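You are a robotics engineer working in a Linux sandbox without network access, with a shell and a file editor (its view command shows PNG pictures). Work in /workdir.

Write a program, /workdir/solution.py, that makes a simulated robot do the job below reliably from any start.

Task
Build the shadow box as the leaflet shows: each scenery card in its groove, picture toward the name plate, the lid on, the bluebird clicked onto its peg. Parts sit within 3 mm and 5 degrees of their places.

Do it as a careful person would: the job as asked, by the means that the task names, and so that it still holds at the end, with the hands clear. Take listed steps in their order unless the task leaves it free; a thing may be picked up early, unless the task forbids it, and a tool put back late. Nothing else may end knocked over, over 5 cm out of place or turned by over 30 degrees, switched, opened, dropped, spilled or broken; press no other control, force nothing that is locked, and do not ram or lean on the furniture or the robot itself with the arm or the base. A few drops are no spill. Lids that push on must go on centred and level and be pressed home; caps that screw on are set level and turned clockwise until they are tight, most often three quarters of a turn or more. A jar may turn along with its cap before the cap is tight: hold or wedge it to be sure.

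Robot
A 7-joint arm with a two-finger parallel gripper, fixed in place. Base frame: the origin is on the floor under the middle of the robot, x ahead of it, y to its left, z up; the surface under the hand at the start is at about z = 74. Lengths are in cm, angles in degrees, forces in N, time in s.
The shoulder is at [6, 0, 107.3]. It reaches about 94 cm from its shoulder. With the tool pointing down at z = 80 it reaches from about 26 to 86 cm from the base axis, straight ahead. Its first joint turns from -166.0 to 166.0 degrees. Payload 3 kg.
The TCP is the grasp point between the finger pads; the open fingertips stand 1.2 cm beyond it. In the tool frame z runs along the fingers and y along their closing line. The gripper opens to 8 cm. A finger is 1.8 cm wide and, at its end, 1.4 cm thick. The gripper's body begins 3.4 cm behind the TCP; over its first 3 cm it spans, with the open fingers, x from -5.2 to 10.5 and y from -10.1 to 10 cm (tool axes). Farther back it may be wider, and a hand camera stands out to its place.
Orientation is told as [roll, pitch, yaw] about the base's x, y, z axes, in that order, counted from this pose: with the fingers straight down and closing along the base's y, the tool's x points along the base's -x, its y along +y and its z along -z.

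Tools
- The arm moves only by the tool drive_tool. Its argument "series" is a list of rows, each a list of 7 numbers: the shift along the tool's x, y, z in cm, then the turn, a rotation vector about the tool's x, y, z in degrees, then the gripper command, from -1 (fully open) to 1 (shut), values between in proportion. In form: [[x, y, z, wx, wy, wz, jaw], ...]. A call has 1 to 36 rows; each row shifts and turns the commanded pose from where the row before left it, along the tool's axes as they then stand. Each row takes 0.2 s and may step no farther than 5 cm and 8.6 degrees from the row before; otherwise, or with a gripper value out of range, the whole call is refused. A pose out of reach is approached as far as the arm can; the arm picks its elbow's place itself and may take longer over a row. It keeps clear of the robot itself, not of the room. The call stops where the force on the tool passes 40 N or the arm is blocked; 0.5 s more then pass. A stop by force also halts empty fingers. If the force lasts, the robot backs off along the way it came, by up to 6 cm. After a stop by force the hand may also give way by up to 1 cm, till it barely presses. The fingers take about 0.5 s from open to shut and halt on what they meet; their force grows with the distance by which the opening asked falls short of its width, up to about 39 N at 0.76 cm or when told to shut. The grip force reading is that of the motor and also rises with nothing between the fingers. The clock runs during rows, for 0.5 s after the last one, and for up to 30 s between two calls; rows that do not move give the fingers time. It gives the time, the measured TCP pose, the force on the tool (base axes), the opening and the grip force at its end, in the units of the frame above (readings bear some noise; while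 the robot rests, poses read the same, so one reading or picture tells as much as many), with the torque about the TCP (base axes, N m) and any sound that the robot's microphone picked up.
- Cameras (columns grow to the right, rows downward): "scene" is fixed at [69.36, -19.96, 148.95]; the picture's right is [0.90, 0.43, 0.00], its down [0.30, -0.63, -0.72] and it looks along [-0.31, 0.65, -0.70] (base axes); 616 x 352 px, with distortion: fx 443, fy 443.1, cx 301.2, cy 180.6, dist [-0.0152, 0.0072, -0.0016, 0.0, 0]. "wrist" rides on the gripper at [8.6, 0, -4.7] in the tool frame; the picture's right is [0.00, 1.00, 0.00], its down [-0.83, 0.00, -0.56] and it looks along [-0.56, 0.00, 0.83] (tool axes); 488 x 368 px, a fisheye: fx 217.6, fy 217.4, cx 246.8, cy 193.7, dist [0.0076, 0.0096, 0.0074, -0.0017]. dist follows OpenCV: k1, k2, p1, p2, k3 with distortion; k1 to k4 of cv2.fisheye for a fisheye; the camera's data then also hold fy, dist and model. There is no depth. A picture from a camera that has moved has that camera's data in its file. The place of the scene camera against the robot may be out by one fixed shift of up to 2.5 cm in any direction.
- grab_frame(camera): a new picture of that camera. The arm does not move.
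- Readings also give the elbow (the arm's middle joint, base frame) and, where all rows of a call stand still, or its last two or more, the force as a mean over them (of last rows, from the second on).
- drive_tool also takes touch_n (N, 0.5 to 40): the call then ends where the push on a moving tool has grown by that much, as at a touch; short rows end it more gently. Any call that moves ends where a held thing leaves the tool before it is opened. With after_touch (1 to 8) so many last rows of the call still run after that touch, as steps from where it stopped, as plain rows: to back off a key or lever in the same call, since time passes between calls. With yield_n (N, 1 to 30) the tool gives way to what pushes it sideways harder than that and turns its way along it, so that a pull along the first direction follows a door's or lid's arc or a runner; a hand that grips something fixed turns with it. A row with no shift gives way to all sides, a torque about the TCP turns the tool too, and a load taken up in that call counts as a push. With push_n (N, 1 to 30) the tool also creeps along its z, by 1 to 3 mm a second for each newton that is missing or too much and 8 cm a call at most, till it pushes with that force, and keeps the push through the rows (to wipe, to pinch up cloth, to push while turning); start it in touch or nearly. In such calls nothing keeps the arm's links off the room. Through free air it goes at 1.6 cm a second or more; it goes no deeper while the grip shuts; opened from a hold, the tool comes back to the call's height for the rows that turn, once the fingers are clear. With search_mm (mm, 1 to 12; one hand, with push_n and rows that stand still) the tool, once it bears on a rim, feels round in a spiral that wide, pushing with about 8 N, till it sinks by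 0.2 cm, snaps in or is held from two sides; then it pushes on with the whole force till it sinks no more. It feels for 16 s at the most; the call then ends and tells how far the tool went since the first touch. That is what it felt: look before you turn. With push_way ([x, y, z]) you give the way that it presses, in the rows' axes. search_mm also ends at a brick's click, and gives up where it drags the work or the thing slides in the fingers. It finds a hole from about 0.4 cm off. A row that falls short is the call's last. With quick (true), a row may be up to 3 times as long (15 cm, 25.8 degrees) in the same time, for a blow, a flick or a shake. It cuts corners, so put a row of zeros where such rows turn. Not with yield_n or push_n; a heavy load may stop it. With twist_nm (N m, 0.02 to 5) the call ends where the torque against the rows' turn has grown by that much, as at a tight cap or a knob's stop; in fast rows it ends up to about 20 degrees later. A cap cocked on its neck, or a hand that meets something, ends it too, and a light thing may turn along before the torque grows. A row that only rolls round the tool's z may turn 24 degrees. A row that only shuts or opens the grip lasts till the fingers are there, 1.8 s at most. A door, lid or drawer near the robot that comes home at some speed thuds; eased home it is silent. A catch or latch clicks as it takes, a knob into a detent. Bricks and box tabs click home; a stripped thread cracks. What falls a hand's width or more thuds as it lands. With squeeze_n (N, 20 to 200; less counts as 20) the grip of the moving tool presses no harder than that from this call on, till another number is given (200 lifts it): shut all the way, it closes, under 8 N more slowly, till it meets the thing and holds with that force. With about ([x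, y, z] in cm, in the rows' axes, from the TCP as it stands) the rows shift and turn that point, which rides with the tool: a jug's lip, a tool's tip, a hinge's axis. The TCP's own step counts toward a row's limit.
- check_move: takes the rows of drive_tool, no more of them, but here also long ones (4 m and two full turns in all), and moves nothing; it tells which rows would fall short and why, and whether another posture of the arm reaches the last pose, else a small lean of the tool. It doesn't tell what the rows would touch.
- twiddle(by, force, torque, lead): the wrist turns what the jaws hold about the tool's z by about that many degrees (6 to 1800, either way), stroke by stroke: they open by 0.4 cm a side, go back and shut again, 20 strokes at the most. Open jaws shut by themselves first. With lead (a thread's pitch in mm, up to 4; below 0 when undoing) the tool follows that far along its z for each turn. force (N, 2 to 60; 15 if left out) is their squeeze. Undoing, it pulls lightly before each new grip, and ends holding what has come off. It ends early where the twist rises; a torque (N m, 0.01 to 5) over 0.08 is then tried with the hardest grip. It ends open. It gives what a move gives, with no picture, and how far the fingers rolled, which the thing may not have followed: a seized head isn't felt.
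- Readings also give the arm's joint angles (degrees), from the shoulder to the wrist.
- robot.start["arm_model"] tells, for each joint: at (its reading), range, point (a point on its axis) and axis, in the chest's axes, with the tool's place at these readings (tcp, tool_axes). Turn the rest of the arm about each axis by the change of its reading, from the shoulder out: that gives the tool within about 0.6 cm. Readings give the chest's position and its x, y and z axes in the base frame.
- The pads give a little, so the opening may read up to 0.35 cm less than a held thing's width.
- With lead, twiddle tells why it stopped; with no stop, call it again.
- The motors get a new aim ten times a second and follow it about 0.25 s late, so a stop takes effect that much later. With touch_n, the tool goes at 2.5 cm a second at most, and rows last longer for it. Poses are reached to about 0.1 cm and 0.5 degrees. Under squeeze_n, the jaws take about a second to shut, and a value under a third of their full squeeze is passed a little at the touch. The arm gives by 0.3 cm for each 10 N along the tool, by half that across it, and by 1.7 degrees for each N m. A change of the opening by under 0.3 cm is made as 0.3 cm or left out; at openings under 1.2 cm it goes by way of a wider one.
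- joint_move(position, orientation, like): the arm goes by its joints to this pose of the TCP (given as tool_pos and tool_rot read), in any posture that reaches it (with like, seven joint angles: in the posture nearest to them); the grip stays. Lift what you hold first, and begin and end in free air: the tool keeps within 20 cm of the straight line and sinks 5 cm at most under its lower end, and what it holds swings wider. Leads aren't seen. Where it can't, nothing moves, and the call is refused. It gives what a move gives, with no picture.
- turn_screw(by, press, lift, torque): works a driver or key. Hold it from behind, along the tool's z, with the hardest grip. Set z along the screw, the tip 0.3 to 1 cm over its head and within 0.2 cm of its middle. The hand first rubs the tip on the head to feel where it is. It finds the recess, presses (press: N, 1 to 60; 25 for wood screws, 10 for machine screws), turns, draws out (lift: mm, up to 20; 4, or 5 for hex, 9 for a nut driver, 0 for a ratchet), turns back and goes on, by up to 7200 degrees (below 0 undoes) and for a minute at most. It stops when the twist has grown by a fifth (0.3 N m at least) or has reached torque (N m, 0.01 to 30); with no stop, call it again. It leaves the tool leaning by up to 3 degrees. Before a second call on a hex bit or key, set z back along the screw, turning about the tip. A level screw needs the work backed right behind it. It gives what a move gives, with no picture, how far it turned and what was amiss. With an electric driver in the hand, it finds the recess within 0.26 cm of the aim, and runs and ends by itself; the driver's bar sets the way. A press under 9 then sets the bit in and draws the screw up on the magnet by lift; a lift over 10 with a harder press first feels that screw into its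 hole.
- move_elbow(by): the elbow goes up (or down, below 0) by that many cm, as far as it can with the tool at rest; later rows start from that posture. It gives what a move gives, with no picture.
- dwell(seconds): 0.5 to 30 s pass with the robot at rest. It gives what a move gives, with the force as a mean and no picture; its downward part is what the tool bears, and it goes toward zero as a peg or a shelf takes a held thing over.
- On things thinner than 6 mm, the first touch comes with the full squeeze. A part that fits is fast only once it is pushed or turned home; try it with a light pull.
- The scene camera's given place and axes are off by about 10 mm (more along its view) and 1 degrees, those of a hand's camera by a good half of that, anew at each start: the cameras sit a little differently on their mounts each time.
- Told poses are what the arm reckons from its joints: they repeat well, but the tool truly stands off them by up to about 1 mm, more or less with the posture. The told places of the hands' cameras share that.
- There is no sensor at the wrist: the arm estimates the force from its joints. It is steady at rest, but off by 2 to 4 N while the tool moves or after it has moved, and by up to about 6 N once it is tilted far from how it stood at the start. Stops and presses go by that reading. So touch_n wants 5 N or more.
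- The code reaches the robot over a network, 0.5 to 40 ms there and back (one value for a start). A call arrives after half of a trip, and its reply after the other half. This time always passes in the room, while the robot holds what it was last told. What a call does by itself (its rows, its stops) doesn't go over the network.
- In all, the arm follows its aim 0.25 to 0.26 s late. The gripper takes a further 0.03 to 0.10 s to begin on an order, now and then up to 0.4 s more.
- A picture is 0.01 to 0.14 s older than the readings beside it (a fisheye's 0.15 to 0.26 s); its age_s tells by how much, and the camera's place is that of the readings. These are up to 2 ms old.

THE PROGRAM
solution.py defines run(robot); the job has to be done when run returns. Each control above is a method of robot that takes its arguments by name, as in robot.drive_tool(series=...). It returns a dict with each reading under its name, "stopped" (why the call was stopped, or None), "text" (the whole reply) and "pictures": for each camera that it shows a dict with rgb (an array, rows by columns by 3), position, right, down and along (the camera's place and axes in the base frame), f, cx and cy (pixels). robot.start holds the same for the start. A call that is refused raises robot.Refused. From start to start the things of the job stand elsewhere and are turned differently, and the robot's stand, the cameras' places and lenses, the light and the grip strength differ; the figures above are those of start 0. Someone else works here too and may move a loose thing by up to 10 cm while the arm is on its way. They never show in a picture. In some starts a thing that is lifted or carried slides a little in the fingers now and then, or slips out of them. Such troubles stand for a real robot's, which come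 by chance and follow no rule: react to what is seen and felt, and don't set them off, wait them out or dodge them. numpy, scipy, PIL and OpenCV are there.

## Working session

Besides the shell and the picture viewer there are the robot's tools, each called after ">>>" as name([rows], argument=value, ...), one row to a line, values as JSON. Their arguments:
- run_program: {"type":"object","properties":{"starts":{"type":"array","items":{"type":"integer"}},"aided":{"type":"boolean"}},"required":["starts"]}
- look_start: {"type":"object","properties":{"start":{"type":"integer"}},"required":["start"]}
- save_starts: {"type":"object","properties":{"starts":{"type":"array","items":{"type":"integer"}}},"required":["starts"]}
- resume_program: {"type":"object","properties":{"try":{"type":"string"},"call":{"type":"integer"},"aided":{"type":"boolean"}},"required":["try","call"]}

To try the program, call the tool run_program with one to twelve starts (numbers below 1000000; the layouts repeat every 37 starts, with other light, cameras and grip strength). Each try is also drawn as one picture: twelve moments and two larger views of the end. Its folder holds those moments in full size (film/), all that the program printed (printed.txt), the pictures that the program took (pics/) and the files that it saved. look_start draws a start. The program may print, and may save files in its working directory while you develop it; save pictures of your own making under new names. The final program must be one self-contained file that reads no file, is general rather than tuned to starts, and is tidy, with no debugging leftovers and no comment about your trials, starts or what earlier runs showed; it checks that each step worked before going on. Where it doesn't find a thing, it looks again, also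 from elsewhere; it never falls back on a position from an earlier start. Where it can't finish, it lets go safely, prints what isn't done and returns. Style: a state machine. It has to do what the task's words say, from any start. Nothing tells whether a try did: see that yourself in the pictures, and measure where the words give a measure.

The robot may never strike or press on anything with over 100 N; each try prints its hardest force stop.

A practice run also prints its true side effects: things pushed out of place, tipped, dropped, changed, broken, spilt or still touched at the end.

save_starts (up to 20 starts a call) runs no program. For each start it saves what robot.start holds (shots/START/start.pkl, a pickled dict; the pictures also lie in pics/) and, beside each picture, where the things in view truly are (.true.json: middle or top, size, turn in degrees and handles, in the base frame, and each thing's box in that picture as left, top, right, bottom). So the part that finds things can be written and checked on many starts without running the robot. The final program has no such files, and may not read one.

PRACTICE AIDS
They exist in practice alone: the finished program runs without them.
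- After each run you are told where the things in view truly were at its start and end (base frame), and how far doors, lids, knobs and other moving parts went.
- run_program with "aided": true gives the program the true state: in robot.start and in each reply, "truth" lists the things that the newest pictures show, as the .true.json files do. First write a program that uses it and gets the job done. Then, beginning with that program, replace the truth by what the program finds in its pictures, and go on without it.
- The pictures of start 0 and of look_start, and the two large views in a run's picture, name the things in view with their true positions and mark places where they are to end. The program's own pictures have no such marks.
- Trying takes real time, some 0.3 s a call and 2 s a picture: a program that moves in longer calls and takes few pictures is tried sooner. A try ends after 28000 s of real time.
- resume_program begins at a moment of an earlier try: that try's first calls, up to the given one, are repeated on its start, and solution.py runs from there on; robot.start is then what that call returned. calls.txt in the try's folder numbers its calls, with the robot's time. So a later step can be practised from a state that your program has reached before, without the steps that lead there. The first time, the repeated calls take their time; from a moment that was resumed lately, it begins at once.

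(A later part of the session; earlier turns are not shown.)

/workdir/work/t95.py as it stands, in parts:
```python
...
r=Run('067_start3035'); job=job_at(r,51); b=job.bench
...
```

```bash
cd /workdir; sed -n 53,162p src/70_bench.py; sed -n 268,418p src/70_bench.py
```

```text
class Bench:
    """What is known of the things on the table, and the ways of looking for them."""

    def __init__(self, robot, arm):
        self.robot, self.arm = robot, arm
        self.gains, self.mount = np.ones(3), np.eye(4)
        self.board = self.table = self.frame = self.lid = self.bird = None
        self.waiting = {}  # colour: pose on the board, of the cards that are in their stands
        self.fallen = {}  # colour: last known pose, of the cards that are loose
        self.leads = []  # where to look for the bird, the likeliest place first
        self.placed = []  # the parts that are built in
        self.load, self.held = [], np.eye(4)  # the solids in the hand, and their pose in the tool's axes

    # ---- getting about

    def cards(self):
        """The poses of the cards that are neither in the frame nor in the hand."""
        return {**{colour: self.board @ place for colour, place in self.waiting.items()}, **self.fallen}

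    def obstacles(self, *but):
        things = {colour: ([card_solid(colour)], place) for colour, place in self.cards().items()}
        things.update(stands=(STAND_BULK, self.board), frame=(FRAME_SHELL + self.slotted(), self.frame),
                      lid=(LID_BULK, self.lid), bird=(BIRD_BULK, self.bird))
        return [thing for name, thing in things.items() if name not in but and thing[1] is not None]

    def slotted(self):
        """The cards that are in the frame, in its axes."""
        return [card_solid(colour, y, FRAME_FLOOR) for colour, y in zip(CARDS, GROOVES) if colour in self.placed]

    def grounds(self):
        return [(BOARD_SLAB, self.board), (TABLE_TOP, self.table)]

    def over_ground(self, solids, place):
        """The least gap between these solids and the mat or the table."""
        return min(gap(solids, place, *ground) for ground in self.grounds())

    def room(self, solids, place, *but):
        """The least gap between these solids and the known things."""
        return min(gap(solids, place, *thing) for thing in [*self.obstacles(*but), (KEEP_OUT, self.board)])

    def hand_room(self, width, tool, *but):
        """The same for the hand at this opening, with the end of the forearm."""
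        knuckles = self.arm.knuckles(tool)
        clear = min(distance_to(solids, apply(inverse(place), knuckles))
                    for solids, place in [*self.obstacles(), *self.grounds(), (KEEP_OUT, self.board)])
        return min(self.room(whole_hand(width), tool, *but), clear - self.arm.KNUCKLE_RADIUS)

    def route(self, start, target):
        tops = [apply(place, corners_of(solids))[:, 2].max() for solids, place in self.obstacles()]
        hull = np.vstack([corners_of(whole_hand(8)), (0, 0, 3), *(apply(self.held, s.corners) for s in self.load)])
        return self.arm.route(start, target, max(self.board[2, 3] + FRAME_HEIGHT, *tops) + 2.5, hull)

    def go(self, target):
        """Takes the hand and its load to the target, over everything."""
        route = self.route(self.arm.tool, target)
        if self.trespasses(route):
            raise Setback("the way leads too far from the board")
        self.arm.follow(route)

    def untwist(self):
        """Brings a twisted arm back to its usual posture, high over the board's near half."""
        arm, rest = self.arm, apply(self.board, (0, -8, 36))
        if arm.twisted:
            with suppress(Setback):
                arm.rise(max(rest[2] - arm.tool[2, 3], 1))
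            if arm.tool[2, 3] < rest[2] - 8:
                raise Setback("the hand does not get clear")
            arm.swing_to(rest)

    def trespasses(self, route):
        return any(gap(whole_hand(8), T, KEEP_OUT, self.board) < -1 for T in route[len(route) // 3:])

    def can_go(self, *targets, then=()):
        """Whether the hand can go over everything from target to target, and then straight on through these poses."""
        starts = [self.arm.tool, *targets]
        route = [T for start, target in zip(starts, targets) for T in self.route(start, target)]
        return not self.trespasses(route) and self.arm.manages(route + self.arm.lines(route[-1], then))

    def mat_spots(self, margin):
        """Places on the mat that are this far inside its edges."""
        x, y = BOARD_LENGTH / 2 - margin, BOARD_WIDTH / 2 - margin
        return [self.board @ pose(point) for point in grid(np.linspace(-x, x, 27), np.linspace(-y, y, 9), 0)]

    # ---- pictures

    def look(self):
        view = View(self.robot.grab_frame(camera="wrist")["pictures"]["wrist"], self.gains)
        self.arm.steady(view.told)
        view.mount, tool = self.mount, self.arm.tool
        view.screens = [(finger_solids(self.arm.width, 0.3) + palm_solids(0.3), tool), (self.load, tool @ self.held)]
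        return view

    def look_from(self, target):
        self.go(target)
        return self.look()

    def overview(self, spin):
        spots = list(apply(self.board, BOARD_THIRDS))
        if norm(spots[0] - self.arm.tool[:3, 3]) > norm(spots[2] - self.arm.tool[:3, 3]):
            spots.reverse()
        return [self.look_from(self.arm.gaze(spot, 38, spin)) for spot in spots]

    def sweep(self):
        """Pictures of the table to either side of the hand, and one from the fixed camera."""
        views = [View(self.robot.grab_frame(camera="scene")["pictures"]["scene"], self.gains)]
        first = pose(self.robot.start["tool_pos"]) @ shift(z=6)
        for sideways in (-30, 30):
            views.append(self.look_from(first @ pose(axes=self.arm.axes_at(first[:3, 3], 0, (sideways, -20, 0)))))
        return views


    # ---- the frame

    def groove(self, colour):
        return self.frame @ shift(0, GROOVES[CARDS.index(colour)], FRAME_FLOOR)

    def fit_frame(self, start, views, leeway=(1, 1, 0.5, 0.5, 0.5, 4)):
        """The grooves repeat, so fits that start a groove further on compete with the plain one."""
        FRAME.cover = ROUGH_FRAME.cover = self.slotted()
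        screens = self.obstacles("frame", "stands", "lid", "bird")
        plain, *others = (fit(ROUGH_FRAME, start @ shift(y=y), views, leeway, (6, 4, 2), screens)
                          for y in (0, -2.4, 2.4))
        best = best_of([plain._replace(score=plain.score + 0.04), *others])
        return fit(FRAME, best.pose, views, leeway, (3, 2, 2), screens)

    def search_frame(self, views):
        starts = search_outline(FRAME, FRAME_HEIGHT, views, self.board @ shift(x=18), 26, 20, 6)
        best = best_of(self.fit_frame(start, views) for start in starts)
        if best.score < 0.35:
            raise Setback("the frame is not in sight")
        self.frame = upright(best.pose if self.frame is None else turned_like(best.pose, self.frame))

    def calibrate(self, overview):
        """Looks at the frame from several more sides to learn how the camera sits on the hand."""
        views = list(overview)
        for angles in ((0, 0, 0), (45, 20, 0), (45, -20, 0), (-45, 0, 20), (-135, -20, 0), (-135, 20, 0)):
            views.append(self.look_from(self.arm.gaze(apply(self.frame, (0, 0, 7)), 24, *angles)))
            single = self.fit_frame(self.frame, views[-1:])
            if single.score < 0.5 or norm(difference(self.frame, single.pose)[:3]) > 2.5:
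                raise Setback("the frame is not where it was")
            joint = fit(FRAME, self.frame, views, (1, 1, 0.5, 0.3, 0.3, 3), (10, 6, 4, 2, 2), (), MOUNT_LEEWAY)
            self.frame, self.mount = joint.pose, views[0].mount
        if joint.score < 0.65:
            raise Setback("the views of the frame do not agree")
        self.frame = upright(plate_forward(self.frame, views))

    def track_frame(self, view):
        """Brings the frame's pose up to date from a close view."""
        seen = self.fit_frame(self.frame, [view], (1, 1, 0.1, 0.03, 0.03, 4))
        if seen.score < 0.55 or norm(difference(self.frame, seen.pose)[:3]) > 1.0:
            raise Setback("the frame is not where it was")
        self.frame = upright(seen.pose)

    # ---- the lid

    def search_lid(self, views, heights):
        """Looks for the lid at these heights above the board."""
        screens = self.obstacles("lid", "bird", "stands", "frame")
        best = best_of(fit(LID, start, views, (1, 1, 0.5, 3, 3, 4), (6, 4, 3, 2), screens + self.screens_at(height))
                       for height in heights
                       for start in search_outline(LID, LID_TOP, views, self.board @ shift(z=height), 55, 22, 4,
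                                                   screens + self.screens_at(height)))
        if best.score < 0.45:
            raise Setback("the lid is not in sight")
        self.lid = best.pose

    def screens_at(self, height):
        return [(FRAME_BULK, self.frame)] if height < FRAME_HEIGHT / 2 else []

    def track_lid(self, view):
        screens = self.screens_at(self.lid[2, 3] - self.board[2, 3])
        if "bird" in self.placed:
            screens = [(BIRD_BULK, self.bird)]
        seen = fit(LID, self.lid, [view], (1, 1, 0.5, 3, 3, 4), (8, 5, 3, 2, 2), screens)
        if seen.score < 0.55:
            raise Setback("the lid is not where it was")
        self.lid = seen.pose

    def frame_under_lid(self):
        return turned_like(upright(self.lid) @ shift(z=-LID_SEAT), self.frame)

    # ---- the bird

    def bird_spots(self, views, plan, count):
        """Places on the plan where blue and orange paint lie side by side, the likeliest first."""
        total, weight = 0, 1e-6
        for view in views:
            rgb, seen = plan.picture(view, self.obstacles("bird", "stands", "lid"))
            seen = cv2.erode(np.uint8(seen), np.ones((7, 7))).astype(bool)
            blue, orange = (cv2.GaussianBlur(np.float32(seen & mask), None, 5) for mask in bird_paint(rgb))
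            trust = seen / np.sum((plan.points - view.eye) ** 2, -1)
            total, weight = total + trust * blue * np.sqrt(orange + 0.002), weight + trust
        return [spot[:3, 3] for spot in peaks((total / weight)[None], plan, np.zeros(1), count, 6.0)]

    def spot_bird(self, views):
        self.leads = self.bird_spots(views, Plan(self.board @ shift(x=20, z=1), 34, 22, 0.25), 3)
        self.bird = pose(self.leads[0] - UP)
        if "lid" in self.placed:
            self.leads.insert(1, apply(self.lid, (0, 0, LID_BLOCK + 2)))
            self.leads += self.bird_spots(views, Plan(self.lid @ shift(z=LID_TOP + 0.5), 10, 11, 0.25), 1)

    def expect_bird(self, place):
        self.bird, self.leads = place, [apply(place, (0, 0, 2))]

    def bears_bird(self, place):
        """Whether the bird would neither float there nor be sunk in the mat or the table."""
        floats = min(lowest(BIRD.solids, place) - self.board[2, 3], self.room(BIRD.solids, place, "bird")) > 0.8
        return not floats and self.over_ground(BIRD.solids, place) > -0.6

    def fit_bird(self, spot, views):
        """The pose of the bird near this spot: standing, lying on either side or, failing that, on its edge."""
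        screens = self.obstacles("bird", "stands")
        normal, moment = np.zeros((3, 3)), np.zeros(3)
        for view in views:
            pixels = grid(np.arange(view.rgb.shape[1]), np.arange(view.rgb.shape[0]), 0)[:, :2]
            points = view.on_level(pixels[np.logical_or(*bird_paint(view.rgb)).ravel()], spot[2] + 0.7)
            points = points[np.linalg.norm(points - spot, axis=1) < 5]
            points = points[view.shows(points, screens)]
            if len(points) < 100:
                return Sighting(pose(spot), 0.0, 0)
            ray = unit(points.mean(0) - view.eye)
            across = np.eye(3) - np.outer(ray, ray)
            normal, moment = normal + across, moment + across @ view.eye
        middle = np.linalg.solve(normal + 0.01 * np.eye(3), moment + 0.01 * spot)
        leeway, seen = (0.5, 0.5, 0.5, 12, 12, 12), [Sighting(pose(spot), 0.0, 0)]
        for rests in ([turn(x=tilt) for tilt in (BIRD_LYING, -BIRD_LYING, 0)], [turn(y=tip) for tip in BIRD_ON_EDGE]):
            starts = [flat(*middle, yaw) @ rest @ shift(z=-2.4) for yaw in range(0, 360, 20) for rest in rests]
            rough = sorted((fit(ROUGH_BIRD, start, views, leeway, (8, 5, 3), screens) for start in starts),
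                           key=lambda s: -s.score)
            fits = (fit(BIRD, s.pose, views, leeway, (5, 3, 2, 2), screens) for s in rough[:4])
            seen += [s for s in fits if self.bears_bird(s.pose)]
            if best_of(seen).score > 0.7:
                break
        return best_of(seen)

    def look_at_bird(self, spot):
        """Two close views from as far apart as the things round it allow."""
        tools = [self.arm.gaze(spot, 22, spin, sideways, outward)
                 for spin in (0, -45, -90, 45, -135) for sideways in (-15, 0, 15) for outward in (0, 15)]
        tools = [T for T in tools if self.arm.reaches(T) and self.hand_room(8, T, "bird") > 2]
        around, back = spot + grid((-2.5, 0, 2.5), (-2.5, 0, 2.5), 0), inverse(self.frame)
        unseen = [hidden(FRAME_BULK[:1], apply(back @ T, CAMERA_PLACE), apply(back, around)).sum() for T in tools]
        tools = [T for T, count in zip(tools, unseen) if count <= min(1.5 * min(unseen), 6)]

        def bother(pair):
            first, second, now = map(self.arm.roll, (*pair, self.arm.tool))
            apart = norm(apply(pair[0], CAMERA_PLACE) - apply(pair[1], CAMERA_PLACE))
            return abs(first - second) / 45 + abs(first - now) / 90 - min(apart, 14)

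        pair = next((pair for pair in sorted(product(tools, tools), key=bother)[:30] if self.can_go(*pair)), None)
        if pair is None:
            return Sighting(pose(spot), 0.0, 0)
        return self.fit_bird(spot, [self.look_from(T) for T in pair])

    def search_bird(self):
        for spot in self.leads:
            seen = self.look_at_bird(spot)
            if seen.score > 0.55:
                self.bird = seen.pose
                return
        raise Setback("the bird is not in sight")
```

```bash
cd /workdir; cat src/60_arm.py; sed -n 170,218p src/75_grips.py; cat work/x_wall.py
```

```text
# ---------------------------------------------------------------- the arm


class Setback(Exception):
    """A step did not work as it should."""


class Arm:
    """Moves of the tool. Each is planned from the measured pose, which takes out steady errors."""

    WRIST_BACK, WRIST_ASIDE, STRETCH = 20.7, 8.8, 71.2
    ROLL_MIDDLE, ROLL_PLAY = -45.0, 168.0
    KNUCKLE_ASIDE, KNUCKLE_RADIUS = 9.7, 8.5  # the ball in which the forearm ends

    def __init__(self, robot):
        self.robot = robot
        self.sounds, self.from_camera = [], []
        self.note(robot.start)
        self.jaw = float(np.clip(1 - self.width / 4, -1, 1))
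        self.shoulder = np.add(robot.start["chest position"], robot.start["arm_model"]["point"][0])

    def note(self, reading):
        turned = Rotation.from_euler("xyz", reading["tool_rot"], degrees=True).as_matrix()
        self.reading, self.tool, self.width = reading, pose(reading["tool_pos"], turned @ DOWN), reading["width"]
        self.sounds.append(str(reading.get("heard", "")))

    def heard(self, *words):
        return any(word in sound for word in words for sound in self.sounds)

    def steady(self, camera):
        """The told pose of the wrist camera bears less noise than the tool's own reading."""
        self.from_camera.append(difference(camera, self.tool))
        self.tool = camera @ nudge(np.mean(self.from_camera, axis=0))

    # ---- reach

    def azimuth(self, point):
        return np.degrees(np.arctan2(point[1] - self.shoulder[1], point[0] - self.shoulder[0]))

    def stretch(self, T):
        """How far the wrist is from the shoulder at this pose of the tool."""
        x, y, z = apply(inverse(T), self.shoulder) + (0, 0, self.WRIST_BACK)
        return np.hypot(np.hypot(x, y) - self.WRIST_ASIDE, z)

    def roll(self, T):
        """About how far the last joint is from the middle of its range at this pose."""
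        x, y, _ = apply(inverse(T), self.shoulder + 20 * UP)
        return wrap(np.degrees(np.arctan2(-y, x)) - self.ROLL_MIDDLE)

    def knuckles(self, T):
        """Where the forearm may end at this pose of the tool, as the elbow swings."""
        x, y, _ = apply(inverse(T), self.shoulder + 20 * UP)
        middle = (*self.KNUCKLE_ASIDE * unit((x, y)), -self.WRIST_BACK)
        return np.array([apply(T @ turn(z=angle), middle) for angle in (0, 25, 50)])

    @property
    def twisted(self):
        """Whether the elbow has drifted far to one side, or the wrist has folded over."""
        angles = self.reading["joint angles"]
        return abs(angles[2]) > 60 or angles[5] < 0

    def reaches(self, *poses):
        return all(self.stretch(T) < self.STRETCH and abs(self.roll(T)) < self.ROLL_PLAY for T in poses)

    def manages(self, poses):
        """Asks the robot whether it can follow these poses from where it is."""
        rows = self.rows_through(poses[::-(len(poses) // 36 + 1)][::-1])
        return "every row is in reach" in self.robot.check_move(series=rows)["text"]

    # ---- paths

    def axes_at(self, point, spin, tilt):
        """Tool axes by their spin and their tilt from straight down, as the shoulder faces the point."""
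        return rotation((0, 0, self.azimuth(point))) @ rotation(tilt) @ rotation((0, 0, -spin)) @ DOWN

    def spin_and_tilt(self, T):
        """The reverse of axes_at; of the spins a full turn apart, the one that the last joint allows."""
        local = rotation((0, 0, -self.azimuth(T[:3, 3]))) @ T[:3, :3] @ DOWN
        _, _, z, w = Rotation.from_matrix(local).as_quat()
        joint = self.reading["joint angles"][6] if T is self.tool else self.ROLL_MIDDLE + self.roll(T)
        spin = joint + wrap(-2 * np.degrees(np.arctan2(z, w)) - joint)
        return np.r_[spin, rotation_vector(local @ rotation((0, 0, spin)))]

    def route(self, start, target, clearance, hull):
        """Up until the hull's points (in tool axes) are over the clearance, across, and down to the target."""
        first, last = (np.r_[T[:3, 3], self.spin_and_tilt(T)] for T in (start, target))
        count = int(max(norm((last - first)[:3]) / 3.5, norm((last - first)[3:]) / 7)) + 2
        across = [pose(s[:3], self.axes_at(s[:3], s[3], s[4:])) for s in np.linspace(first, last, count)]
        level = clearance - min((hull @ T[2, :3]).min() for T in across)
        for T, height in zip(across, np.linspace(max(first[2], level), max(last[2], level), count)):
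            T[2, 3] = height
        return self.lines(start, [*across, target])

    @staticmethod
    def lines(start, targets, step=3.8, swing=8.2):
        """Poses a row apart on the straight lines from the start through the targets."""
        poses = [start]
        for target in targets:
            begin = poses[-1]
            way, spin = target[:3, 3] - begin[:3, 3], difference(begin, target)[3:]
            count = int(np.ceil(max(norm(way) / step, norm(spin) / swing) - 1e-6))
            poses += [pose(begin[:3, 3] + way * t / count, begin[:3, :3] @ rotation(spin * t / count))
                      for t in range(1, count + 1)]
        return poses[1:] or [start]

    def slid(self, target, point=(0, 0, 0)):
        """The present orientation, placed so that a point (in tool axes) is where the target would put it."""
        return pose(apply(target, point) - apply(self.tool, point)) @ self.tool

    def gaze(self, point, distance, spin=0.0, sideways=0.0, outward=0.0):
        """A tool pose in reach from which the wrist camera sees the point."""
        for more in range(0, 45, 5):
            axes = self.axes_at(point, spin, (sideways, -outward - more, 0))
            T = pose(point - axes @ (CAMERA_PLACE + distance * SIGHT_LINE), axes)
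            if self.stretch(T) < self.STRETCH - 2.5:
                break
        return T

    # ---- moves

    @property
    def downward(self):
        return (-self.tool[2, :3]).tolist()

    def still(self, count):
        return [[0.0] * 6 + [self.jaw]] * count

    def rows_through(self, poses):
        return [[*map(float, difference(a, b)), self.jaw] for a, b in zip([self.tool, *poses], poses)]

    def drive(self, rows, **options):
        """Sends the rows; tells whether a touch that was asked for ended them."""
        for first in range(0, len(rows), 36):
            self.note(self.robot.drive_tool(series=rows[first:first + 36], **options))
            stopped = self.reading["stopped"]
            if stopped and "as much as was asked" in stopped:
                return True
            if stopped or "out of reach" in self.reading["text"]:
                raise Setback(stopped or "a pose is out of reach")
        return False

    def follow(self, poses):
        self.drive(self.rows_through(poses) + self.still(2))
        miss = difference(poses[-1], self.tool)
        if norm(miss[:3]) > 1.5 or norm(miss[3:]) > 4:
            raise Setback("the arm fell short of its aim")

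    def move(self, *targets, step=3.8):
        self.follow(self.lines(self.tool, targets, step))

    def rise(self, height):
        """Gently for the first stretch, where the fingers or their load are still among things."""
        gentle = self.lines(self.tool, [shift(z=min(height, 2)) @ self.tool], 0.7)
        self.follow(gentle + self.lines(gentle[-1], [shift(z=height) @ self.tool], 2.5))

    def unroll(self):
        """Turns the last joint away from its limit, if it is there."""
        roll = self.reading["joint angles"][6] - self.ROLL_MIDDLE
        if abs(roll) > self.ROLL_PLAY - 10:
            self.move(self.tool @ turn(z=-np.copysign(25, roll)))

    def swing_to(self, point):
        """Goes to the point by the joints, to end with the elbow up and the fingers down."""
        heading, spin = float(self.azimuth(point)), float(np.clip(self.reading["joint angles"][6], -150, 60))
        self.note(self.robot.joint_move(position=point.tolist(), orientation=[0, 0, float(wrap(heading - spin))],
                                        like=[heading, 10, 0, 105, 0, 65, spin]))

    def feel(self, *targets, force=8.0, step=0.5):
        """Goes straight to the targets unless something is in the way; tells whether something is.

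        The force is only an estimate, so a touch counts when it comes twice at one place.
        """
        before = None
        for _ in range(4):
            if not self.drive(self.rows_through(self.lines(self.tool, targets, step)), touch_n=force):
                return False
            if before is not None and norm(difference(before, self.tool)[:3]) < 0.25:
                break
            before, targets = self.tool, targets[-1:]
        return True

    def press(self, force):
        """Presses straight down with about this force."""
        below = shift(z=-0.8 - 0.04 * force) @ self.tool
        self.drive(self.rows_through(self.lines(self.tool, [below], 0.12)), touch_n=force)

    def wipe(self, *targets):
        """Goes through the targets at whatever height keeps up a light push on what is under the fingers."""
        rows = self.still(5) + self.rows_through(self.lines(self.tool, targets, 0.4))
        self.drive(rows, push_n=7, push_way=self.downward)

    def seek(self, millimetres):
        """Feels round for the opening under the load, and eases off again."""
        self.note(self.robot.drive_tool(series=self.still(10), push_n=9, search_mm=millimetres, push_way=self.downward))
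        self.drive(self.rows_through([shift(z=0.25) @ self.tool]) + self.still(2))

    def grip(self, opening, gently=False):
        """The pads' first touch on a thin thing may set off the force stop; that counts only if the force lasts."""
        self.jaw, before = float(1 - opening / 4), self.tool
        rows, squeeze = self.still(7 if gently else 5), 20 if gently else 200
        try:
            self.drive(rows, squeeze_n=squeeze)
        except Setback:
            if norm(self.reading["contact_force"]) > 12 or norm(difference(before, self.tool)[:3]) > 1.1:
                raise
            self.drive(rows, squeeze_n=squeeze)
            for y in (-5.1, -2.5, 0, 2.5) for end in (0, 180)]


def on_its_side(bird):
    return abs(bird[2, 1]) > 0.4


def resting(bird, held):
    """The held bird's pose, raised or lowered until it or a finger is just over level zero."""
    fingers = lowest(finger_solids(7.5), bird @ inverse(held))
    return shift(z=-min(lowest(BIRD.solids, bird) - 0.1, fingers - 0.2)) @ bird


def standing(held, most):
    """The most upright rest that the hand can give the bird, from which it rocks onto its base; or None."""
    for tilt in sorted(range(-most, most + 1, 2), key=abs):
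        bird = resting(turn(x=tilt), held)
        tool = bird @ inverse(held)
        if lowest(PALM + WRIST, tool) > 0.6 and lean_of(tool @ FLIP) < 60:
            return bird
    return None


def bird_pinches(bird, board, askew=False):
    """Ways to take the bird: along its own axes if it lies, or askew to them.

    A hand that leans toward the head and pinches beak and tail can stand it up; any other can only move it.
    """
    along = unit(bird[:3, 0] * (1, 1, 0))
    head = np.cross(along, UP) * np.copysign(1, np.cross(along, UP) @ bird[:3, 2])
    kinds = [((0, 0, BIRD_TIPS), 0, along, head, 7.5, (4.0, 5.2)), ((-0.3, 0, 1.5), 0, head, along, 6.6, (2.4, 4.1))]
    if askew:
        kinds = [((0, 0, 2.0), aside, rotation(angle * UP) @ head, rotation(angle * UP) @ along, 7.5, (1.0, 5.5))
                 for angle in range(0, 360, 10) for aside in (0, 0.7)]
    for middle, aside, closing, toward, opening, widths in kinds:
        middle = apply(bird, middle) + aside * toward
        for lean, side in product((0, 15, 28, 36, 44) if askew else (-30, -15, 0, 15, 22, 28, 36, 44), (1, -1)):
            down = -np.cos(np.radians(lean)) * UP - np.sin(np.radians(lean)) * toward
            axes = np.c_[np.cross(side * closing, down), side * closing, down]
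            tips = apply(pose(middle, axes), grid((-0.9, 0.9), np.linspace(-1, 1, 9) * (opening / 2 + 1.4), 1.2))
            height = max(ground_under(tips, board) + 0.22 - tips[:, 2].min(), 0.5)
            tool = pose(middle + height * UP, axes)
            overlap = BIRD_THICKNESS / 2 - height + np.abs(axes[2, ::2]) @ (0.9, 1.2)
            if overlap > 0.5 and lowest(PALM + WRIST, tool) > board[2, 3] + 0.6:
                held = inverse(tool) @ bird
                rest = None if askew else standing(held, 18)
                cost = (abs(lean) / 30 if rest is None else lean_of(rest) / 20 - 6) - 2 * min(overlap, 1.1)
                cost += 4 * abs((closing @ along) * (closing @ head)) + 2 * aside
                yield Grip(cost, tool, held, opening, widths)
_peg0 = Job.peg_bird
DONE = []
def _peg(self):
    if DONE: return _peg0(self)
    DONE.append(1); arm, bench = self.arm, self.bench
    rng = np.random.default_rng(int(abs(sum(arm.tool[:3, 3]) * 1000)))
    for _ in range(300):
        k, sign = rng.integers(2), rng.choice([-1, 1])
        normal, along = sign * bench.frame[:3, k], bench.frame[:3, 1 - k] * rng.choice([-1, 1])
        if normal @ bench.board[:3, 0] < 0.2: continue
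        point = bench.frame[:3, 3] + normal * ((7.6, 8.6)[k] + rng.uniform(2.4, 3.2)) + along * rng.uniform(-5, 5) + rng.uniform(3.5, 6) * UP
        down = -np.cos(0.6) * UP - np.sin(0.6) * normal
        tool = pose(point, np.c_[np.cross(along, down), along, down])
        if arm.reaches(tool) and bench.hand_room(4, tool) > 0.3 and bench.room(bench.load, tool @ bench.held) > 0.1 and bench.can_go(tool): break
    else: return _peg0(self)
    bench.go(tool); arm.grip(5); bench.load = []; arm.rise(8)
    raise Setback('dropped on purpose')
Job.peg_bird = _peg
```

```bash
cd /workdir; grep -n "LID\|BIRD\|FRAME_" src/40_kit.py; grep -n "^==" runs/070_start3043/trace.txt | tail -32 | cut -c1-110; cat work/resume.py
```

```text
13:BIRD_BLUE, BIRD_WING, BIRD_BREAST = (70, 120, 185), (50, 78, 145), (215, 115, 50)
24:FRAME_HEIGHT, FRAME_FLOOR = 11.7, 1.55
26:LID_SKIRT, LID_TOP, LID_BLOCK, LID_PEG = 0.8, 1.2, 3.4, 4.4
27:LID_SEAT = FRAME_HEIGHT - LID_SKIRT
28:BIRD_HEIGHT, BIRD_THICKNESS, BIRD_TIPS = 3.65, 1.4, 3.0
29:BIRD_LYING = 99.0  # how far the bird is tipped over when it lies on its side
30:BIRD_ON_EDGE = (-65, 67, 186)  # and when it rests on its tail, its beak or its back
81:    top, floor, end = FRAME_HEIGHT, FRAME_FLOOR, 8.6
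104:    z = (LID_SKIRT, LID_TOP)
107:        box((-1.1, 1.1), (-2.4, 2.4), (LID_TOP, LID_BLOCK), WOOD),
108:        cylinder(0.27, LID_BLOCK, LID_PEG - 0.05, WOOD, 12),
114:            box((s * 7.8, s * 8.2), (-9.2, 9.2), (0, LID_SKIRT), WALNUT),
115:            box((-7.8, 7.8), (s * 8.8, s * 9.2), (0, LID_SKIRT), WALNUT),
120:BIRD_OUTLINE = [
127:BIRD_PATCHES = [
128:    (BIRD_WING, [(-1.38, 2.38), (-1.08, 2.7), (0.2, 2.74), (0.55, 2.55), (-0.55, 2.04), (-1.05, 2.08)]),
129:    (BIRD_BREAST, [(0.2, 1.85), (0.38, 2.3), (0.75, 2.55), (1.2, 2.57), (1.58, 2.32), (1.39, 1.84),
136:    half = BIRD_THICKNESS / 2
138:    solids += [Solid(outline, 1, -half, half, BIRD_BLUE) for outline in BIRD_OUTLINE]
139:    for colour, outline in BIRD_PATCHES:
170:FRAME_BULK = [box((-7.6, 7.6), (-8.6, 8.6), (0, FRAME_HEIGHT)), box((-6, 6), (-10.4, -8.6), (0, 1.3))]
171:FRAME_WALLS = [box((s * 5.96, s * 7.6), (-8.6, 8.6), (0, FRAME_HEIGHT)) for s in (-1, 1)]
172:FRAME_SHELL = [*FRAME_WALLS, box((-6, 6), (-10.4, 8.6), (0, FRAME_FLOOR))]
173:LID_BULK = [box((-8.2, 8.2), (-9.2, 9.2), (0, LID_TOP)), box((-1.1, 1.1), (-2.4, 2.4), (0, LID_PEG))]
174:BIRD_BULK = [box((-2.5, 2.4), (-1.1, 1.1), (0, BIRD_HEIGHT))]
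185:LID = Shape(lid_solids(), 0.3, lambda p: p[:, 2] > LID_TOP - 0.2)
186:BIRD = Shape(bird_solids(), 0.15)
187:ROUGH_BIRD = Shape(BIRD.solids, 0.4)
219:== [19] slot_card yellow @151
220:== [20] regrip_card yellow @151
229:== [21] slot_card yellow @159
242:== [22] check_card yellow @168
245:== [23] pick_card red @170
260:== [24] slot_card red @181
273:== [25] check_card red @190
276:== [26] pick_lid lid @192
287:== [27] seat_lid lid @202
307:== [28] find_bird bird @213
315:== [29] pinch_bird bird @218
325:== [30] set_down_bird bird @227
336:== [31] find_bird bird @233
346:== [32] pinch_bird bird @240
356:== [33] set_down_bird bird @249
367:== [34] find_bird bird @255
375:== [35] pick_bird bird @260
389:== [36] recover bird @272
401:== [37] find_bird bird @281
413:== [38] tip_bird bird @286
414:== [39] pinch_bird bird @286
424:== [40] set_down_bird bird @295
437:== [41] find_bird bird @303
449:== [42] tip_bird bird @308
454:== [43] find_bird bird @312
462:== [44] pinch_bird bird @317
472:== [45] set_down_bird bird @326
483:== [46] find_bird bird @332
491:== [47] pick_bird bird @337
500:== [48] peg_bird bird @345
517:== [49] press_bird bird @351
521:== [50] check_bird bird @354
import sys,pickle,base64,subprocess,glob
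d=sorted(glob.glob(f'/workdir/runs/{sys.argv[1]}*'))[0]; name,n,blob=pickle.load(open(d+'/log.pkl','rb'))['states'][int(sys.argv[2])]
if len(sys.argv)>3: name=sys.argv[3]
tp='None'
if 'table' not in pickle.loads(blob)['bench']:
    sys.path.insert(0,'/workdir/work'); from t35 import job_at,Run
    tp='np.array(%r)'%job_at(Run(d.split('/')[-1]),int(sys.argv[2])).bench.table.tolist()
open('/tmp/res.py','w').write('RESUME=%r\nTABLE_POSE=%s\n'%((name,n,base64.b64encode(blob)),tp))
subprocess.run(["/workdir/work/build.sh","/tmp/res.py "+" ".join(sys.argv[4:])]); print('try',d.split('/')[-1],'call',n,name)
```

```bash
cd /workdir; sed -n 375,436p runs/070_start3043/trace.txt | cut -c1-190; sed -n 100,118p src/40_kit.py; cat work/dev_tail.py | head -90
```

```text
== [35] pick_bird bird @260
#261 457s pick_bird 11r  p[55.13, 35.2, 82.54] r[0.1, 0.5, 29.3] F[0.1, -0.3, 2.3] w7.97 q7 -12.0  
  fit BIRD v[62] pick_bird at [55.16 35.26 75.05] yaw -151.25 lean 0.02 moved [ 0.02 -0.03  0.01  0.02  0.02 -0.61] score 0.84 n 162
#263 458s take<pick_bird 4r  p[55.15, 35.24, 80.46] r[0.3, 0.0, 28.8] F[0.4, 1.0, 0.5] w3.97 q7 -12.9  
#264 460s feel<take<pick_bird 6r {'touch_n': 8.0} p[55.15, 35.29, 77.52] r[0.3, 0.0, 28.8] F[1.3, -0.2, 0.2] w3.97 q7 -13.9  
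#265 462s grip<take<pick_bird 7r {'squeeze_n': 20} p[55.14, 35.29, 77.52] r[0.3, 0.0, 28.8] F[1.3, -0.3, 0.2] w1.98 q7 -13.9  
#266 465s grip<shut_on<take 7r {'squeeze_n': 20} p[55.14, 35.29, 77.52] r[0.3, 0.0, 28.8] F[1.4, -0.3, 0.3] w1.4 q7 -13.9  
#267 466s grip<shut_on<take 5r {'squeeze_n': 200} p[55.14, 35.29, 77.52] r[0.3, 0.0, 28.8] F[1.3, -0.3, 0.4] w1.36 q7 -13.9  
#268 468s rise<pick_bird 6r  p[55.18, 35.3, 80.59] r[0.3, 0.0, 28.8] F[1.0, 1.0, -0.3] w1.36 q7 -13.3  
#269 check_move manages<can_go every row is in reach
#270 474s  27r  p[38.84, 48.9, 79.07] r[0.1, 34.1, -44.7] F[-0.8, 1.9, -0.4] w1.4 q7 42.5  
#271 476s grip 5r {'squeeze_n': 200} p[38.84, 48.9, 79.07] r[0.1, 34.1, -44.7] F[-0.9, 1.9, -0.3] w4.99 q7 42.5  
#272 478s rise 8r  p[38.94, 48.89, 87.1] r[0.1, 34.1, -44.7] F[-0.9, -0.3, -1.5] w4.99 q7 49.7  
bird: dropped on purpose
== [36] recover bird @272
#273 479s recover 5r  p[39.7, 48.08, 88.7] r[0.1, 34.1, -44.7] F[-1.6, 2.8, 0.2] w4.99 q7 50.6  
#274 481s rise<recover 6r  p[39.67, 48.01, 92.73] r[0.1, 34.1, -44.7] F[-0.4, 2.1, 0.3] w4.99 q7 54.8  
#275 482s recover 4r  p[39.67, 48.06, 93.75] r[0.1, 34.1, -44.7] F[-1.5, 2.0, 0.1] w4.99 q7 56.0  
#276 488s overview<recover 25r  p[45.75, 29.29, 105.84] r[0.0, -0.1, 85.0] F[1.6, 0.3, -0.2] w8.0 q7 -42.9  
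#278 490s overview<recover 10r  p[29.41, 48.1, 105.84] r[0.1, 0.0, 112.5] F[1.7, -1.0, 0.6] w8.0 q7 -48.0  
#280 493s overview<recover 10r  p[12.51, 67.41, 105.86] r[0.0, 0.0, 132.3] F[1.5, 0.5, -0.2] w8.0 q7 -51.8  
  fit BOARD v[63, 64, 65] fitted<track_board<recover at [27.75 52.28 74.93] yaw -45.32 lean 0.07 moved [-0.07  0.01  0.   -0.05  0.05 -0.  ] score 0.92 n 1521
  fit LID v[63, 64, 65] search_lid<recover at [28.76 53.39 86.02] yaw -44.32 lean 0.56 moved [ 0.12 -0.1   0.19 -0.54 -0.12  0.99] score 0.76 n 1010
  fit LID v[63, 64, 65] search_lid<recover at [29.99 54.62 86.03] yaw -44.58 lean 0.39 moved [ 0.1  -0.46  0.2  -0.38 -0.12  0.74] score 0.50 n 1030
  fit LID v[63, 64, 65] search_lid<recover at [34.06 48.34 86.13] yaw -43.52 lean 1.23 moved [ 0.23  0.11  0.3  -1.23 -0.03  1.8 ] score 0.44 n 1054
  fit LID v[63, 64, 65] search_lid<recover at [27.67 52.3  85.7 ] yaw 45.29 lean 6.15 moved [-0.14 -0.12 -0.13 -6.15  0.2   0.62] score 0.36 n 1035
== [37] find_bird bird @281
#282 check_move manages<can_go<look_at_bird every row is in reach
#283 498s look_at_bird<search_bird<find_bird 16r  p[40.54, 43.48, 91.04] r[0.2, -21.1, 100.1] F[-0.9, 0.8, -0.5] w8.0 q7 -88.3  
#285 502s look_at_bird<search_bird<find_bird 14r  p[35.6, 51.32, 91.05] r[0.0, 15.0, 144.8] F[0.9, 1.1, 2.0] w8.0 q7 -76.3  
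  fit BIRD v[66, 67] fit_bird<look_at_bird<search_bird at [38.51 49.47 74.16] yaw 119.16 lean 28.31 moved [ 0.5   0.17 -0.57  5.56 -6.05  1.68] score 0.35 n 564
  fit BIRD v[66, 67] fit_bird<look_at_bird<search_bird at [39.77 47.52 75.32] yaw -132.95 lean 21.97 moved [ 0.    0.02  0.07 -0.81  0.86  2.24] score 0.33 n 632
  fit BIRD v[66, 67] fit_bird<look_at_bird<search_bird at [39.7  47.57 75.32] yaw -131.95 lean 20.15 moved [ 0.02  0.21 -0.01  5.31 -0.92 -4.47] score 0.34 n 637
  fit BIRD v[66, 67] fit_bird<look_at_bird<search_bird at [37.78 49.9  75.97] yaw -136.49 lean 67.24 moved [ 0.01  0.06 -0.04 -0.01 -0.7   2.39] score 0.27 n 576
  fit BIRD v[66, 67] fit_bird<look_at_bird<search_bird at [37.78 49.83 76.04] yaw 135.47 lean 65.34 moved [-0.    0.    0.    0.02 -0.03 -0.07] score 0.85 n 571
  fit BIRD v[66, 67] fit_bird<look_at_bird<search_bird at [37.78 49.83 76.04] yaw 135.48 lean 65.33 moved [-0.   -0.    0.   -0.05 -0.   -0.04] score 0.85 n 572
  fit BIRD v[66, 67] fit_bird<look_at_bird<search_bird at [37.78 49.83 76.04] yaw 135.47 lean 65.32 moved [-0.   -0.01  0.   -0.19 -0.01 -0.08] score 0.85 n 572
  fit BIRD v[66, 67] fit_bird<look_at_bird<search_bird at [37.76 49.84 76.01] yaw -43.88 lean 66.50 moved [-0.    0.    0.   -0.01 -0.05 -0.02] score 0.62 n 585
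== [38] tip_bird bird @286
== [39] pinch_bird bird @286
#287 check_move manages<can_go<first_in_reach every row is in reach
#288 514s pinch_bird 16r  p[39.02, 48.55, 82.43] r[-0.1, -36.2, 135.5] F[-1.6, 0.7, -1.0] w8.0 q7 -134.2  
  fit BIRD v[68] pinch_bird at [37.87 49.8  76.02] yaw 135.19 lean 63.90 moved [-0.06 -0.04  0.08  0.15  1.43 -0.11] score 0.77 n 176
#290 515s take<pinch_bird 4r  p[39.11, 48.56, 80.36] r[-0.1, -36.2, 135.5] F[0.6, 1.8, -0.1] w7.5 q7 -136.0  
#291 517s feel<take<pinch_bird 6r {'touch_n': 8.0} p[39.07, 48.47, 77.37] r[-0.1, -36.2, 135.5] F[-0.4, 1.8, 0.1] w7.5 q7 -138.5  
#292 519s grip<take<pinch_bird 7r {'squeeze_n': 20} p[39.07, 48.49, 77.4] r[0.2, -36.0, 135.2] F[-0.3, 0.9, -0.5] w5.8 q7 -137.9  
#293 523s grip<shut_on<take 7r {'squeeze_n': 20} p[39.08, 48.49, 77.41] r[0.2, -36.0, 135.2] F[-0.4, 0.9, 0.1] w1.36 q7 -137.9  
#294 525s grip<shut_on<take 5r {'squeeze_n': 200} p[39.07, 48.49, 77.41] r[0.2, -36.0, 135.2] F[-0.4, 0.8, 0.0] w1.33 q7 -137.9  
#295 526s rise<pinch_bird 6r  p[39.02, 48.48, 81.37] r[0.2, -36.0, 135.2] F[-0.9, 1.9, -2.1] w1.33 q7 -134.7  
== [40] set_down_bird bird @295
  fit BIRD v[69] refit_load<set_down_bird at [37.67 49.97 79.77] yaw 135.48 lean 62.53 moved [-0.16 -0.05 -0.23  0.78  2.73  0.02] score 0.19 n 97
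  fit BIRD v[69] refit_load<set_down_bird at [38.   49.56 79.67] yaw 138.71 lean 74.19 moved [ 0.07  0.01  0.45  0.56 -8.93  0.87] score 0.23 n 194
  fit BIRD v[69] refit_load<set_down_bird at [37.61 49.76 78.84] yaw 134.99 lean 63.01 moved [ 0.04  0.14 -0.03  1.94  2.27 -0.23] score 0.17 n 143
  fit BIRD v[69] refit_load<set_down_bird at [37.67 50.   77.79] yaw 136.35 lean 60.81 moved [-0.32 -0.07 -0.33  1.55  4.45  0.41] score 0.14 n 190
  fit BIRD v[69] refit_load<set_down_bird at [37.85 49.69 77.86] yaw 137.18 lean 66.72 moved [ 0.14  0.03  0.27 -1.06 -1.45  0.66] score 0.17 n 189
#297 check_move manages<can_go<suits every row is in reach
#298 535s set_down_bird 36r  p[50.79, 27.06, 83.47] r[0.5, 29.1, 29.9] F[1.5, 0.9, -0.3] w1.33 q7 -15.4  
#299 536s set_down_bird 3r  p[50.8, 27.12, 80.3] r[0.5, 29.1, 29.9] F[1.5, 0.3, 1.1] w1.33 q7 -16.0  
#300 538s feel<set_down_bird 11r {'touch_n': 8.0} p[50.7, 27.08, 78.35] r[0.5, 29.1, 29.9] F[1.5, 0.0, 2.4] w1.33 q7 -16.4 stopped in row 10: the force on the tool changed by as much as was 
#301 539s feel<set_down_bird 4r {'touch_n': 8.0} p[50.7, 27.09, 78.35] r[0.5, 29.1, 29.9] F[1.4, 0.0, 1.6] w1.33 q7 -16.3 stopped in row 2: the force on the tool changed by as much as was as
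#302 541s grip<let_go<set_down_bird 5r {'squeeze_n': 200} p[50.7, 27.09, 78.35] r[0.5, 29.1, 29.9] F[1.6, 0.2, 0.7] w7.56 q7 -16.3  
#303 543s rise<set_down_bird 7r  p[50.69, 27.1, 83.27] r[0.5, 29.2, 29.9] F[4.2, 1.5, -0.2] w7.56 q7 -14.6  


def lid_solids():
    """Origin in the middle of the skirt's lower rim; the middle bar runs along y."""
    z = (LID_SKIRT, LID_TOP)
    solids = [
        box((-0.9, 0.9), (-7.82, 7.82), z, WALNUT),
        box((-1.1, 1.1), (-2.4, 2.4), (LID_TOP, LID_BLOCK), WOOD),
        cylinder(0.27, LID_BLOCK, LID_PEG - 0.05, WOOD, 12),
    ]
    for s in (-1, 1):
        solids += [
            box((s * 6.22, s * 8.2), (-9.2, 9.2), z, WALNUT),
            box((-6.22, 6.22), (s * 7.82, s * 9.2), z, WALNUT),
            box((s * 7.8, s * 8.2), (-9.2, 9.2), (0, LID_SKIRT), WALNUT),
            box((-7.8, 7.8), (s * 8.8, s * 9.2), (0, LID_SKIRT), WALNUT),
        ]
    return solids



# ======================= development only
import pickle, sys, time, traceback, base64
np.set_printoptions(suppress=True, linewidth=200, precision=2)
LOG = dict(calls=[], views=[], fits=[], states=[])
VERBOSE = 2
RESUME = TABLE_POSE = None
def _where(depth=2):
    f = sys._getframe(depth); out = []
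    while f and len(out) < 3:
        n = f.f_code.co_name
        if n not in ('drive', 'follow', '<genexpr>', '<listcomp>', 'call', 'best_of', 'look', 'look_from', 'run', 'go', 'move') and not n.startswith('_'): out.append(n)
        if n == 'run': break
        f = f.f_back
    return '<'.join(out)
class Rec:
    def __init__(s, r):
        s._r = r; s.start = r.start; s.Refused = r.Refused; s.n = 0
    def __getattr__(s, name):
        fn = getattr(s._r, name)
        def call(**k):
            out = fn(**k); s.n += 1
            LOG['calls'].append((name, k, dict(out), _where()))
            if name == 'grab_frame': pass
            elif name == 'check_move':
                print(f'#{s.n} check_move', _where(), out['text'][:200])
            else:
                o = {a: b for a, b in k.items() if a != 'series'}
                print(f"#{s.n} {out['time_s']:.0f}s {_where()} {len(k.get('series', []))}r {o or ''} p{out['tool_pos']} r{out['tool_rot']} F{out['contact_force']} w{out['width']} q7 {out['joint angles'][6]}", (out['stopped'] or '')[:90], 'HEARD ' + str(out['heard']) if 'heard' in out else '')
            return out
        return call
_look0 = Bench.look
def _look(self, *a, **k):
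    v = _look0(self, *a, **k); v.index = len(LOG['views'])
    LOG['views'].append(dict(call=len(LOG['calls']) - 1, where=_where(), mount=v.mount, gains=self.gains, tool=self.arm.tool, width=self.arm.width, board=self.board, frame=self.frame, lid=self.lid, bird=self.bird, waiting=dict(self.waiting), placed=list(self.placed), held=self.held if self.load else None))
    return v
Bench.look = _look
_fit0 = fit
def fit(shape, start, views, *a, **k):
    s = _fit0(shape, start, views, *a, **k)
    name = next((n for n, v in globals().items() if v is shape), None) or next((c for c, v in CARD_SHAPES.items() if v is shape), None) or next(('whole ' + c for c, v in WHOLE_CARD_SHAPES.items() if v is shape), None) or 'held'
    idx = [getattr(v, 'index', -1) for v in views]
    if not name.startswith('ROUGH'):
        LOG['fits'].append(dict(name=name, start=start, pose=s.pose, score=s.score, count=s.count, views=idx, mount=views[0].mount, where=_where()))
        print(f'  fit {name} v{idx} {_where()} at {s.pose[:3, 3]} yaw {yaw_of(s.pose):.2f} lean {lean_of(s.pose):.2f} moved {difference(start, s.pose)} score {s.score:.2f} n {s.count}')
    return s
_fhc0 = fit_held_card
def fit_held_card(view, card, colour, *k):
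    s = _fhc0(view, card, colour, *k); print('   HELD', difference(card, s.pose), round(s.score, 2)); return s
def _wrap(name):
    f = getattr(Job, name)
    def _state(self):
        b = self.bench
        snap = dict(job={k: v for k, v in vars(self).items() if k not in ('robot', 'arm', 'bench', 'survey')}, arm={k: v for k, v in vars(self.arm).items() if k not in ('robot', 'reading')},
                    bench={k: v for k, v in vars(b).items() if k not in ('robot', 'arm', 'load')}, load=None if not b.load else self.part)
        LOG['states'].append((name, self.robot.n, pickle.dumps(snap)))
        print(f"== [{len(LOG['states']) - 1}] {name} {self.part} @{self.robot.n}")
        try: return f(self)
        except (Setback, ValueError, self.robot.Refused) as e:
            if not isinstance(e, Setback): traceback.print_exc(file=sys.stdout); e = 'EXC ' + repr(e)
            print('!! SETBACK', name, self.part, e); LOG.setdefault('setbacks', []).append((name, self.part, str(e)[:70])); raise
    setattr(Job, name, _state)
for _n in [n for n in vars(Job) if n.split('_')[-1] in ('card', 'lid', 'bird') and not n.startswith('choose') or n in ('survey', 'recover', 'give_up', 'put_down')]: _wrap(_n)
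DROPS = {}
_follow0 = Arm.follow
def _follow(self, poses):
    job = LOG.get('job'); f = sys._getframe(1); names = []
    while f: names.append(f.f_code.co_name); f = f.f_back
    if job and job.bench.load and 'go' in names and len(poses) > 4 and DROPS.get(job.part) and names[names.index('go') + 1:][:2] != ['give_up']:
        share = DROPS[job.part].pop(0); k = max(1, int(len(poses) * share))
        print('DROP', job.part, share); self.drive(self.rows_through(poses[:k]) + [[0.] * 6 + [0.2 if job.part in CARDS else -1.]] * 4 + self.still(6)); raise Setback('dropped on purpose')
    return _follow0(self, poses)
Arm.follow = _follow
def run(robot):
    import io
    rec = Rec(robot); t0 = time.process_time(); real = sys.stdout; sys.stdout = buf = io.StringIO()
    try:
        if RESUME:
            name, n, blob = RESUME; snap = pickle.loads(base64.b64decode(blob)); rec.n = n
            job = Job.__new__(Job); arm = Arm.__new__(Arm); bench = Bench.__new__(Bench)
            vars(job).update({"tried": [], "jammed": False, "postponed": set(), **snap["job"]}, robot=rec, arm=arm, bench=bench); vars(arm).update(snap['arm'], robot=rec, reading=robot.start); vars(bench).update({"table": TABLE_POSE, **snap["bench"]}, robot=rec, arm=arm)
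            L = snap['load']; bench.load = [] if not L else [card_solid(L)] if L in CARDS else LID.solids if L == 'lid' else BIRD.solids
            first = [getattr(job, name)]; survey = job.survey
            job.survey = lambda: first.pop()() if first else survey()
        else:
            job = Job(rec)
        LOG['job'] = job; job.run()
    except Exception:
        traceback.print_exc(file=sys.stdout)
```

```bash
cd /workdir; cat > work/t100.py <<'E'
import glob,re,numpy as np
rows={}
for f in sorted(glob.glob('runs/06[57]_*/trace.txt')+glob.glob('runs/070_*/trace.txt')+glob.glob('runs/055_*/trace.txt')):
    fz=None; seated=False; best=None
    for l in open(f):
        m=re.match(r'\s+fit (\w+) v\[.*?\] (\S+) at \[\s*(\S+)\s+(\S+)\s+(\S+?)\s*\] yaw (\S+) lean (\S+) .* score (\S+)',l)
        if l.startswith('== ') and 'find_bird' in l: seated=True
        if not m: continue
        n,w,x,y,z,yaw,lean,sc=m.groups(); z,lean,sc=float(z),float(lean),float(sc)
        if n=='FRAME' and 'track_frame' in w and not seated: fz=z
        if n=='LID' and fz and sc>.55 and z>84 and ('track_lid' in w or 'search_lid' in w):
            k='seat' if 'seat_lid' in w else 'peg' if 'peg' in w else 'check' if 'check_bird' in w else 'search' if 'search' in w else None
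            if k: rows.setdefault(k,[]).append((z-fz-10.9,lean,f.split('/')[1]))
for k,v in rows.items():
    a=np.array([r[:2] for r in v]); print(k,len(v),'dz pct',np.percentile(a[:,0],[0,5,50,95,100]).round(2),'lean',np.percentile(a[:,1],[50,90,97,100]).round(2))
    print('   ',[(round(r[0],2),r[1],r[2]) for r in v if abs(r[0])>.3 or r[1]>1.2])
E
python3 work/t100.py; grep -n "def gap" -A22 src/30_shape.py; grep -n "def whole_hand" -A4 src/*.py; grep -n "def flat\b\|def flat(" -A4 src/*.py; grep -n "def turned_like" -A4 src/*.py;  grep -n "def upright" -A4 src/*.py
```

```text
seat 36 dz pct [0.03 0.04 0.06 0.1  0.13] lean [0.13 0.21 0.23 0.32]
    []
search 95 dz pct [-0.19 -0.07  0.11  0.18  0.21] lean [0.29 0.8  1.6  2.25]
    [(-0.05, 1.27, '067_start3035'), (-0.06, 2.25, '067_start3035'), (0.02, 1.22, '067_start3035'), (-0.12, 1.55, '067_start3035'), (-0.11, 2.22, '067_start3035'), (0.18, 1.81, '070_start3036')]
peg 68 dz pct [0.01 0.03 0.07 0.14 0.46] lean [0.15 0.31 0.42 3.21]
    [(0.46, 3.18, '070_start3043'), (0.46, 3.21, '070_start3043')]
check 33 dz pct [-0.02 -0.    0.09  0.16  0.45] lean [0.19 0.36 0.56 3.2 ]
    [(0.45, 3.2, '070_start3043')]
66:def gap(first, first_place, second, second_place):
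67-    """How far apart two sets of solids are at the least, up to 10 cm (below zero where they overlap)."""
68-    least, between = 10.0, inverse(second_place) @ first_place
69-    for a in first:
70-        corners, normals = apply(between, a.corners), a.normals @ between[:3, :3].T
71-        for b in second:
72-            if np.max((corners @ b.normals.T).min(0) - b.offsets) < least:
73-                axes = np.vstack([normals, -b.normals, np.cross(normals[:, None], b.normals).reshape(-1, 3)])
74-                lengths = np.linalg.norm(axes, axis=1)
75-                axes = (axes[lengths > 0.01] / lengths[lengths > 0.01, None]).T
76-                least = min(least, np.max((b.corners @ axes).min(0) - (corners @ axes).max(0)))
77-    return least
78-
79-
80-def distance_to(solids, points):
81-    """About how far the nearest of the points is from the solids."""
82-    return min(np.linalg.norm(np.maximum(points @ s.normals.T - s.offsets, 0), axis=1).min() for s in solids)
83-
84-
85-def paint(solids, eye, rays, up):
86-    """The colour that each ray should meet (NaN where it misses), lit from above."""
87-    depth, colours = np.full(len(rays), np.inf), np.full((len(rays), 3), np.nan)
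88-    for solid in solids:
src/40_kit.py:158:def whole_hand(width):
src/40_kit.py-159-    return finger_solids(width) + PALM + WRIST
src/40_kit.py-160-
src/40_kit.py-161-
src/40_kit.py-162-PALM = palm_solids()
src/10_geom.py:46:def flat(x, y, z, yaw):
src/10_geom.py-47-    return shift(x, y, z) @ turn(z=yaw)
src/10_geom.py-48-
src/10_geom.py-49-
src/10_geom.py-50-def nudge(six):
src/70_bench.py:48:def turned_like(place, before):
src/70_bench.py-49-    """Of a pose and its half turn, the one nearer to how the thing stood before."""
src/70_bench.py-50-    return max((place, place @ turn(z=180)), key=lambda T: T[:3, 0] @ before[:3, 0])
src/70_bench.py-51-
src/70_bench.py-52-
src/10_geom.py:76:def upright(T):
src/10_geom.py-77-    return flat(*T[:3, 3], yaw_of(T))
src/10_geom.py-78-
src/10_geom.py-79-
src/10_geom.py-80-def wrap(angle):
```

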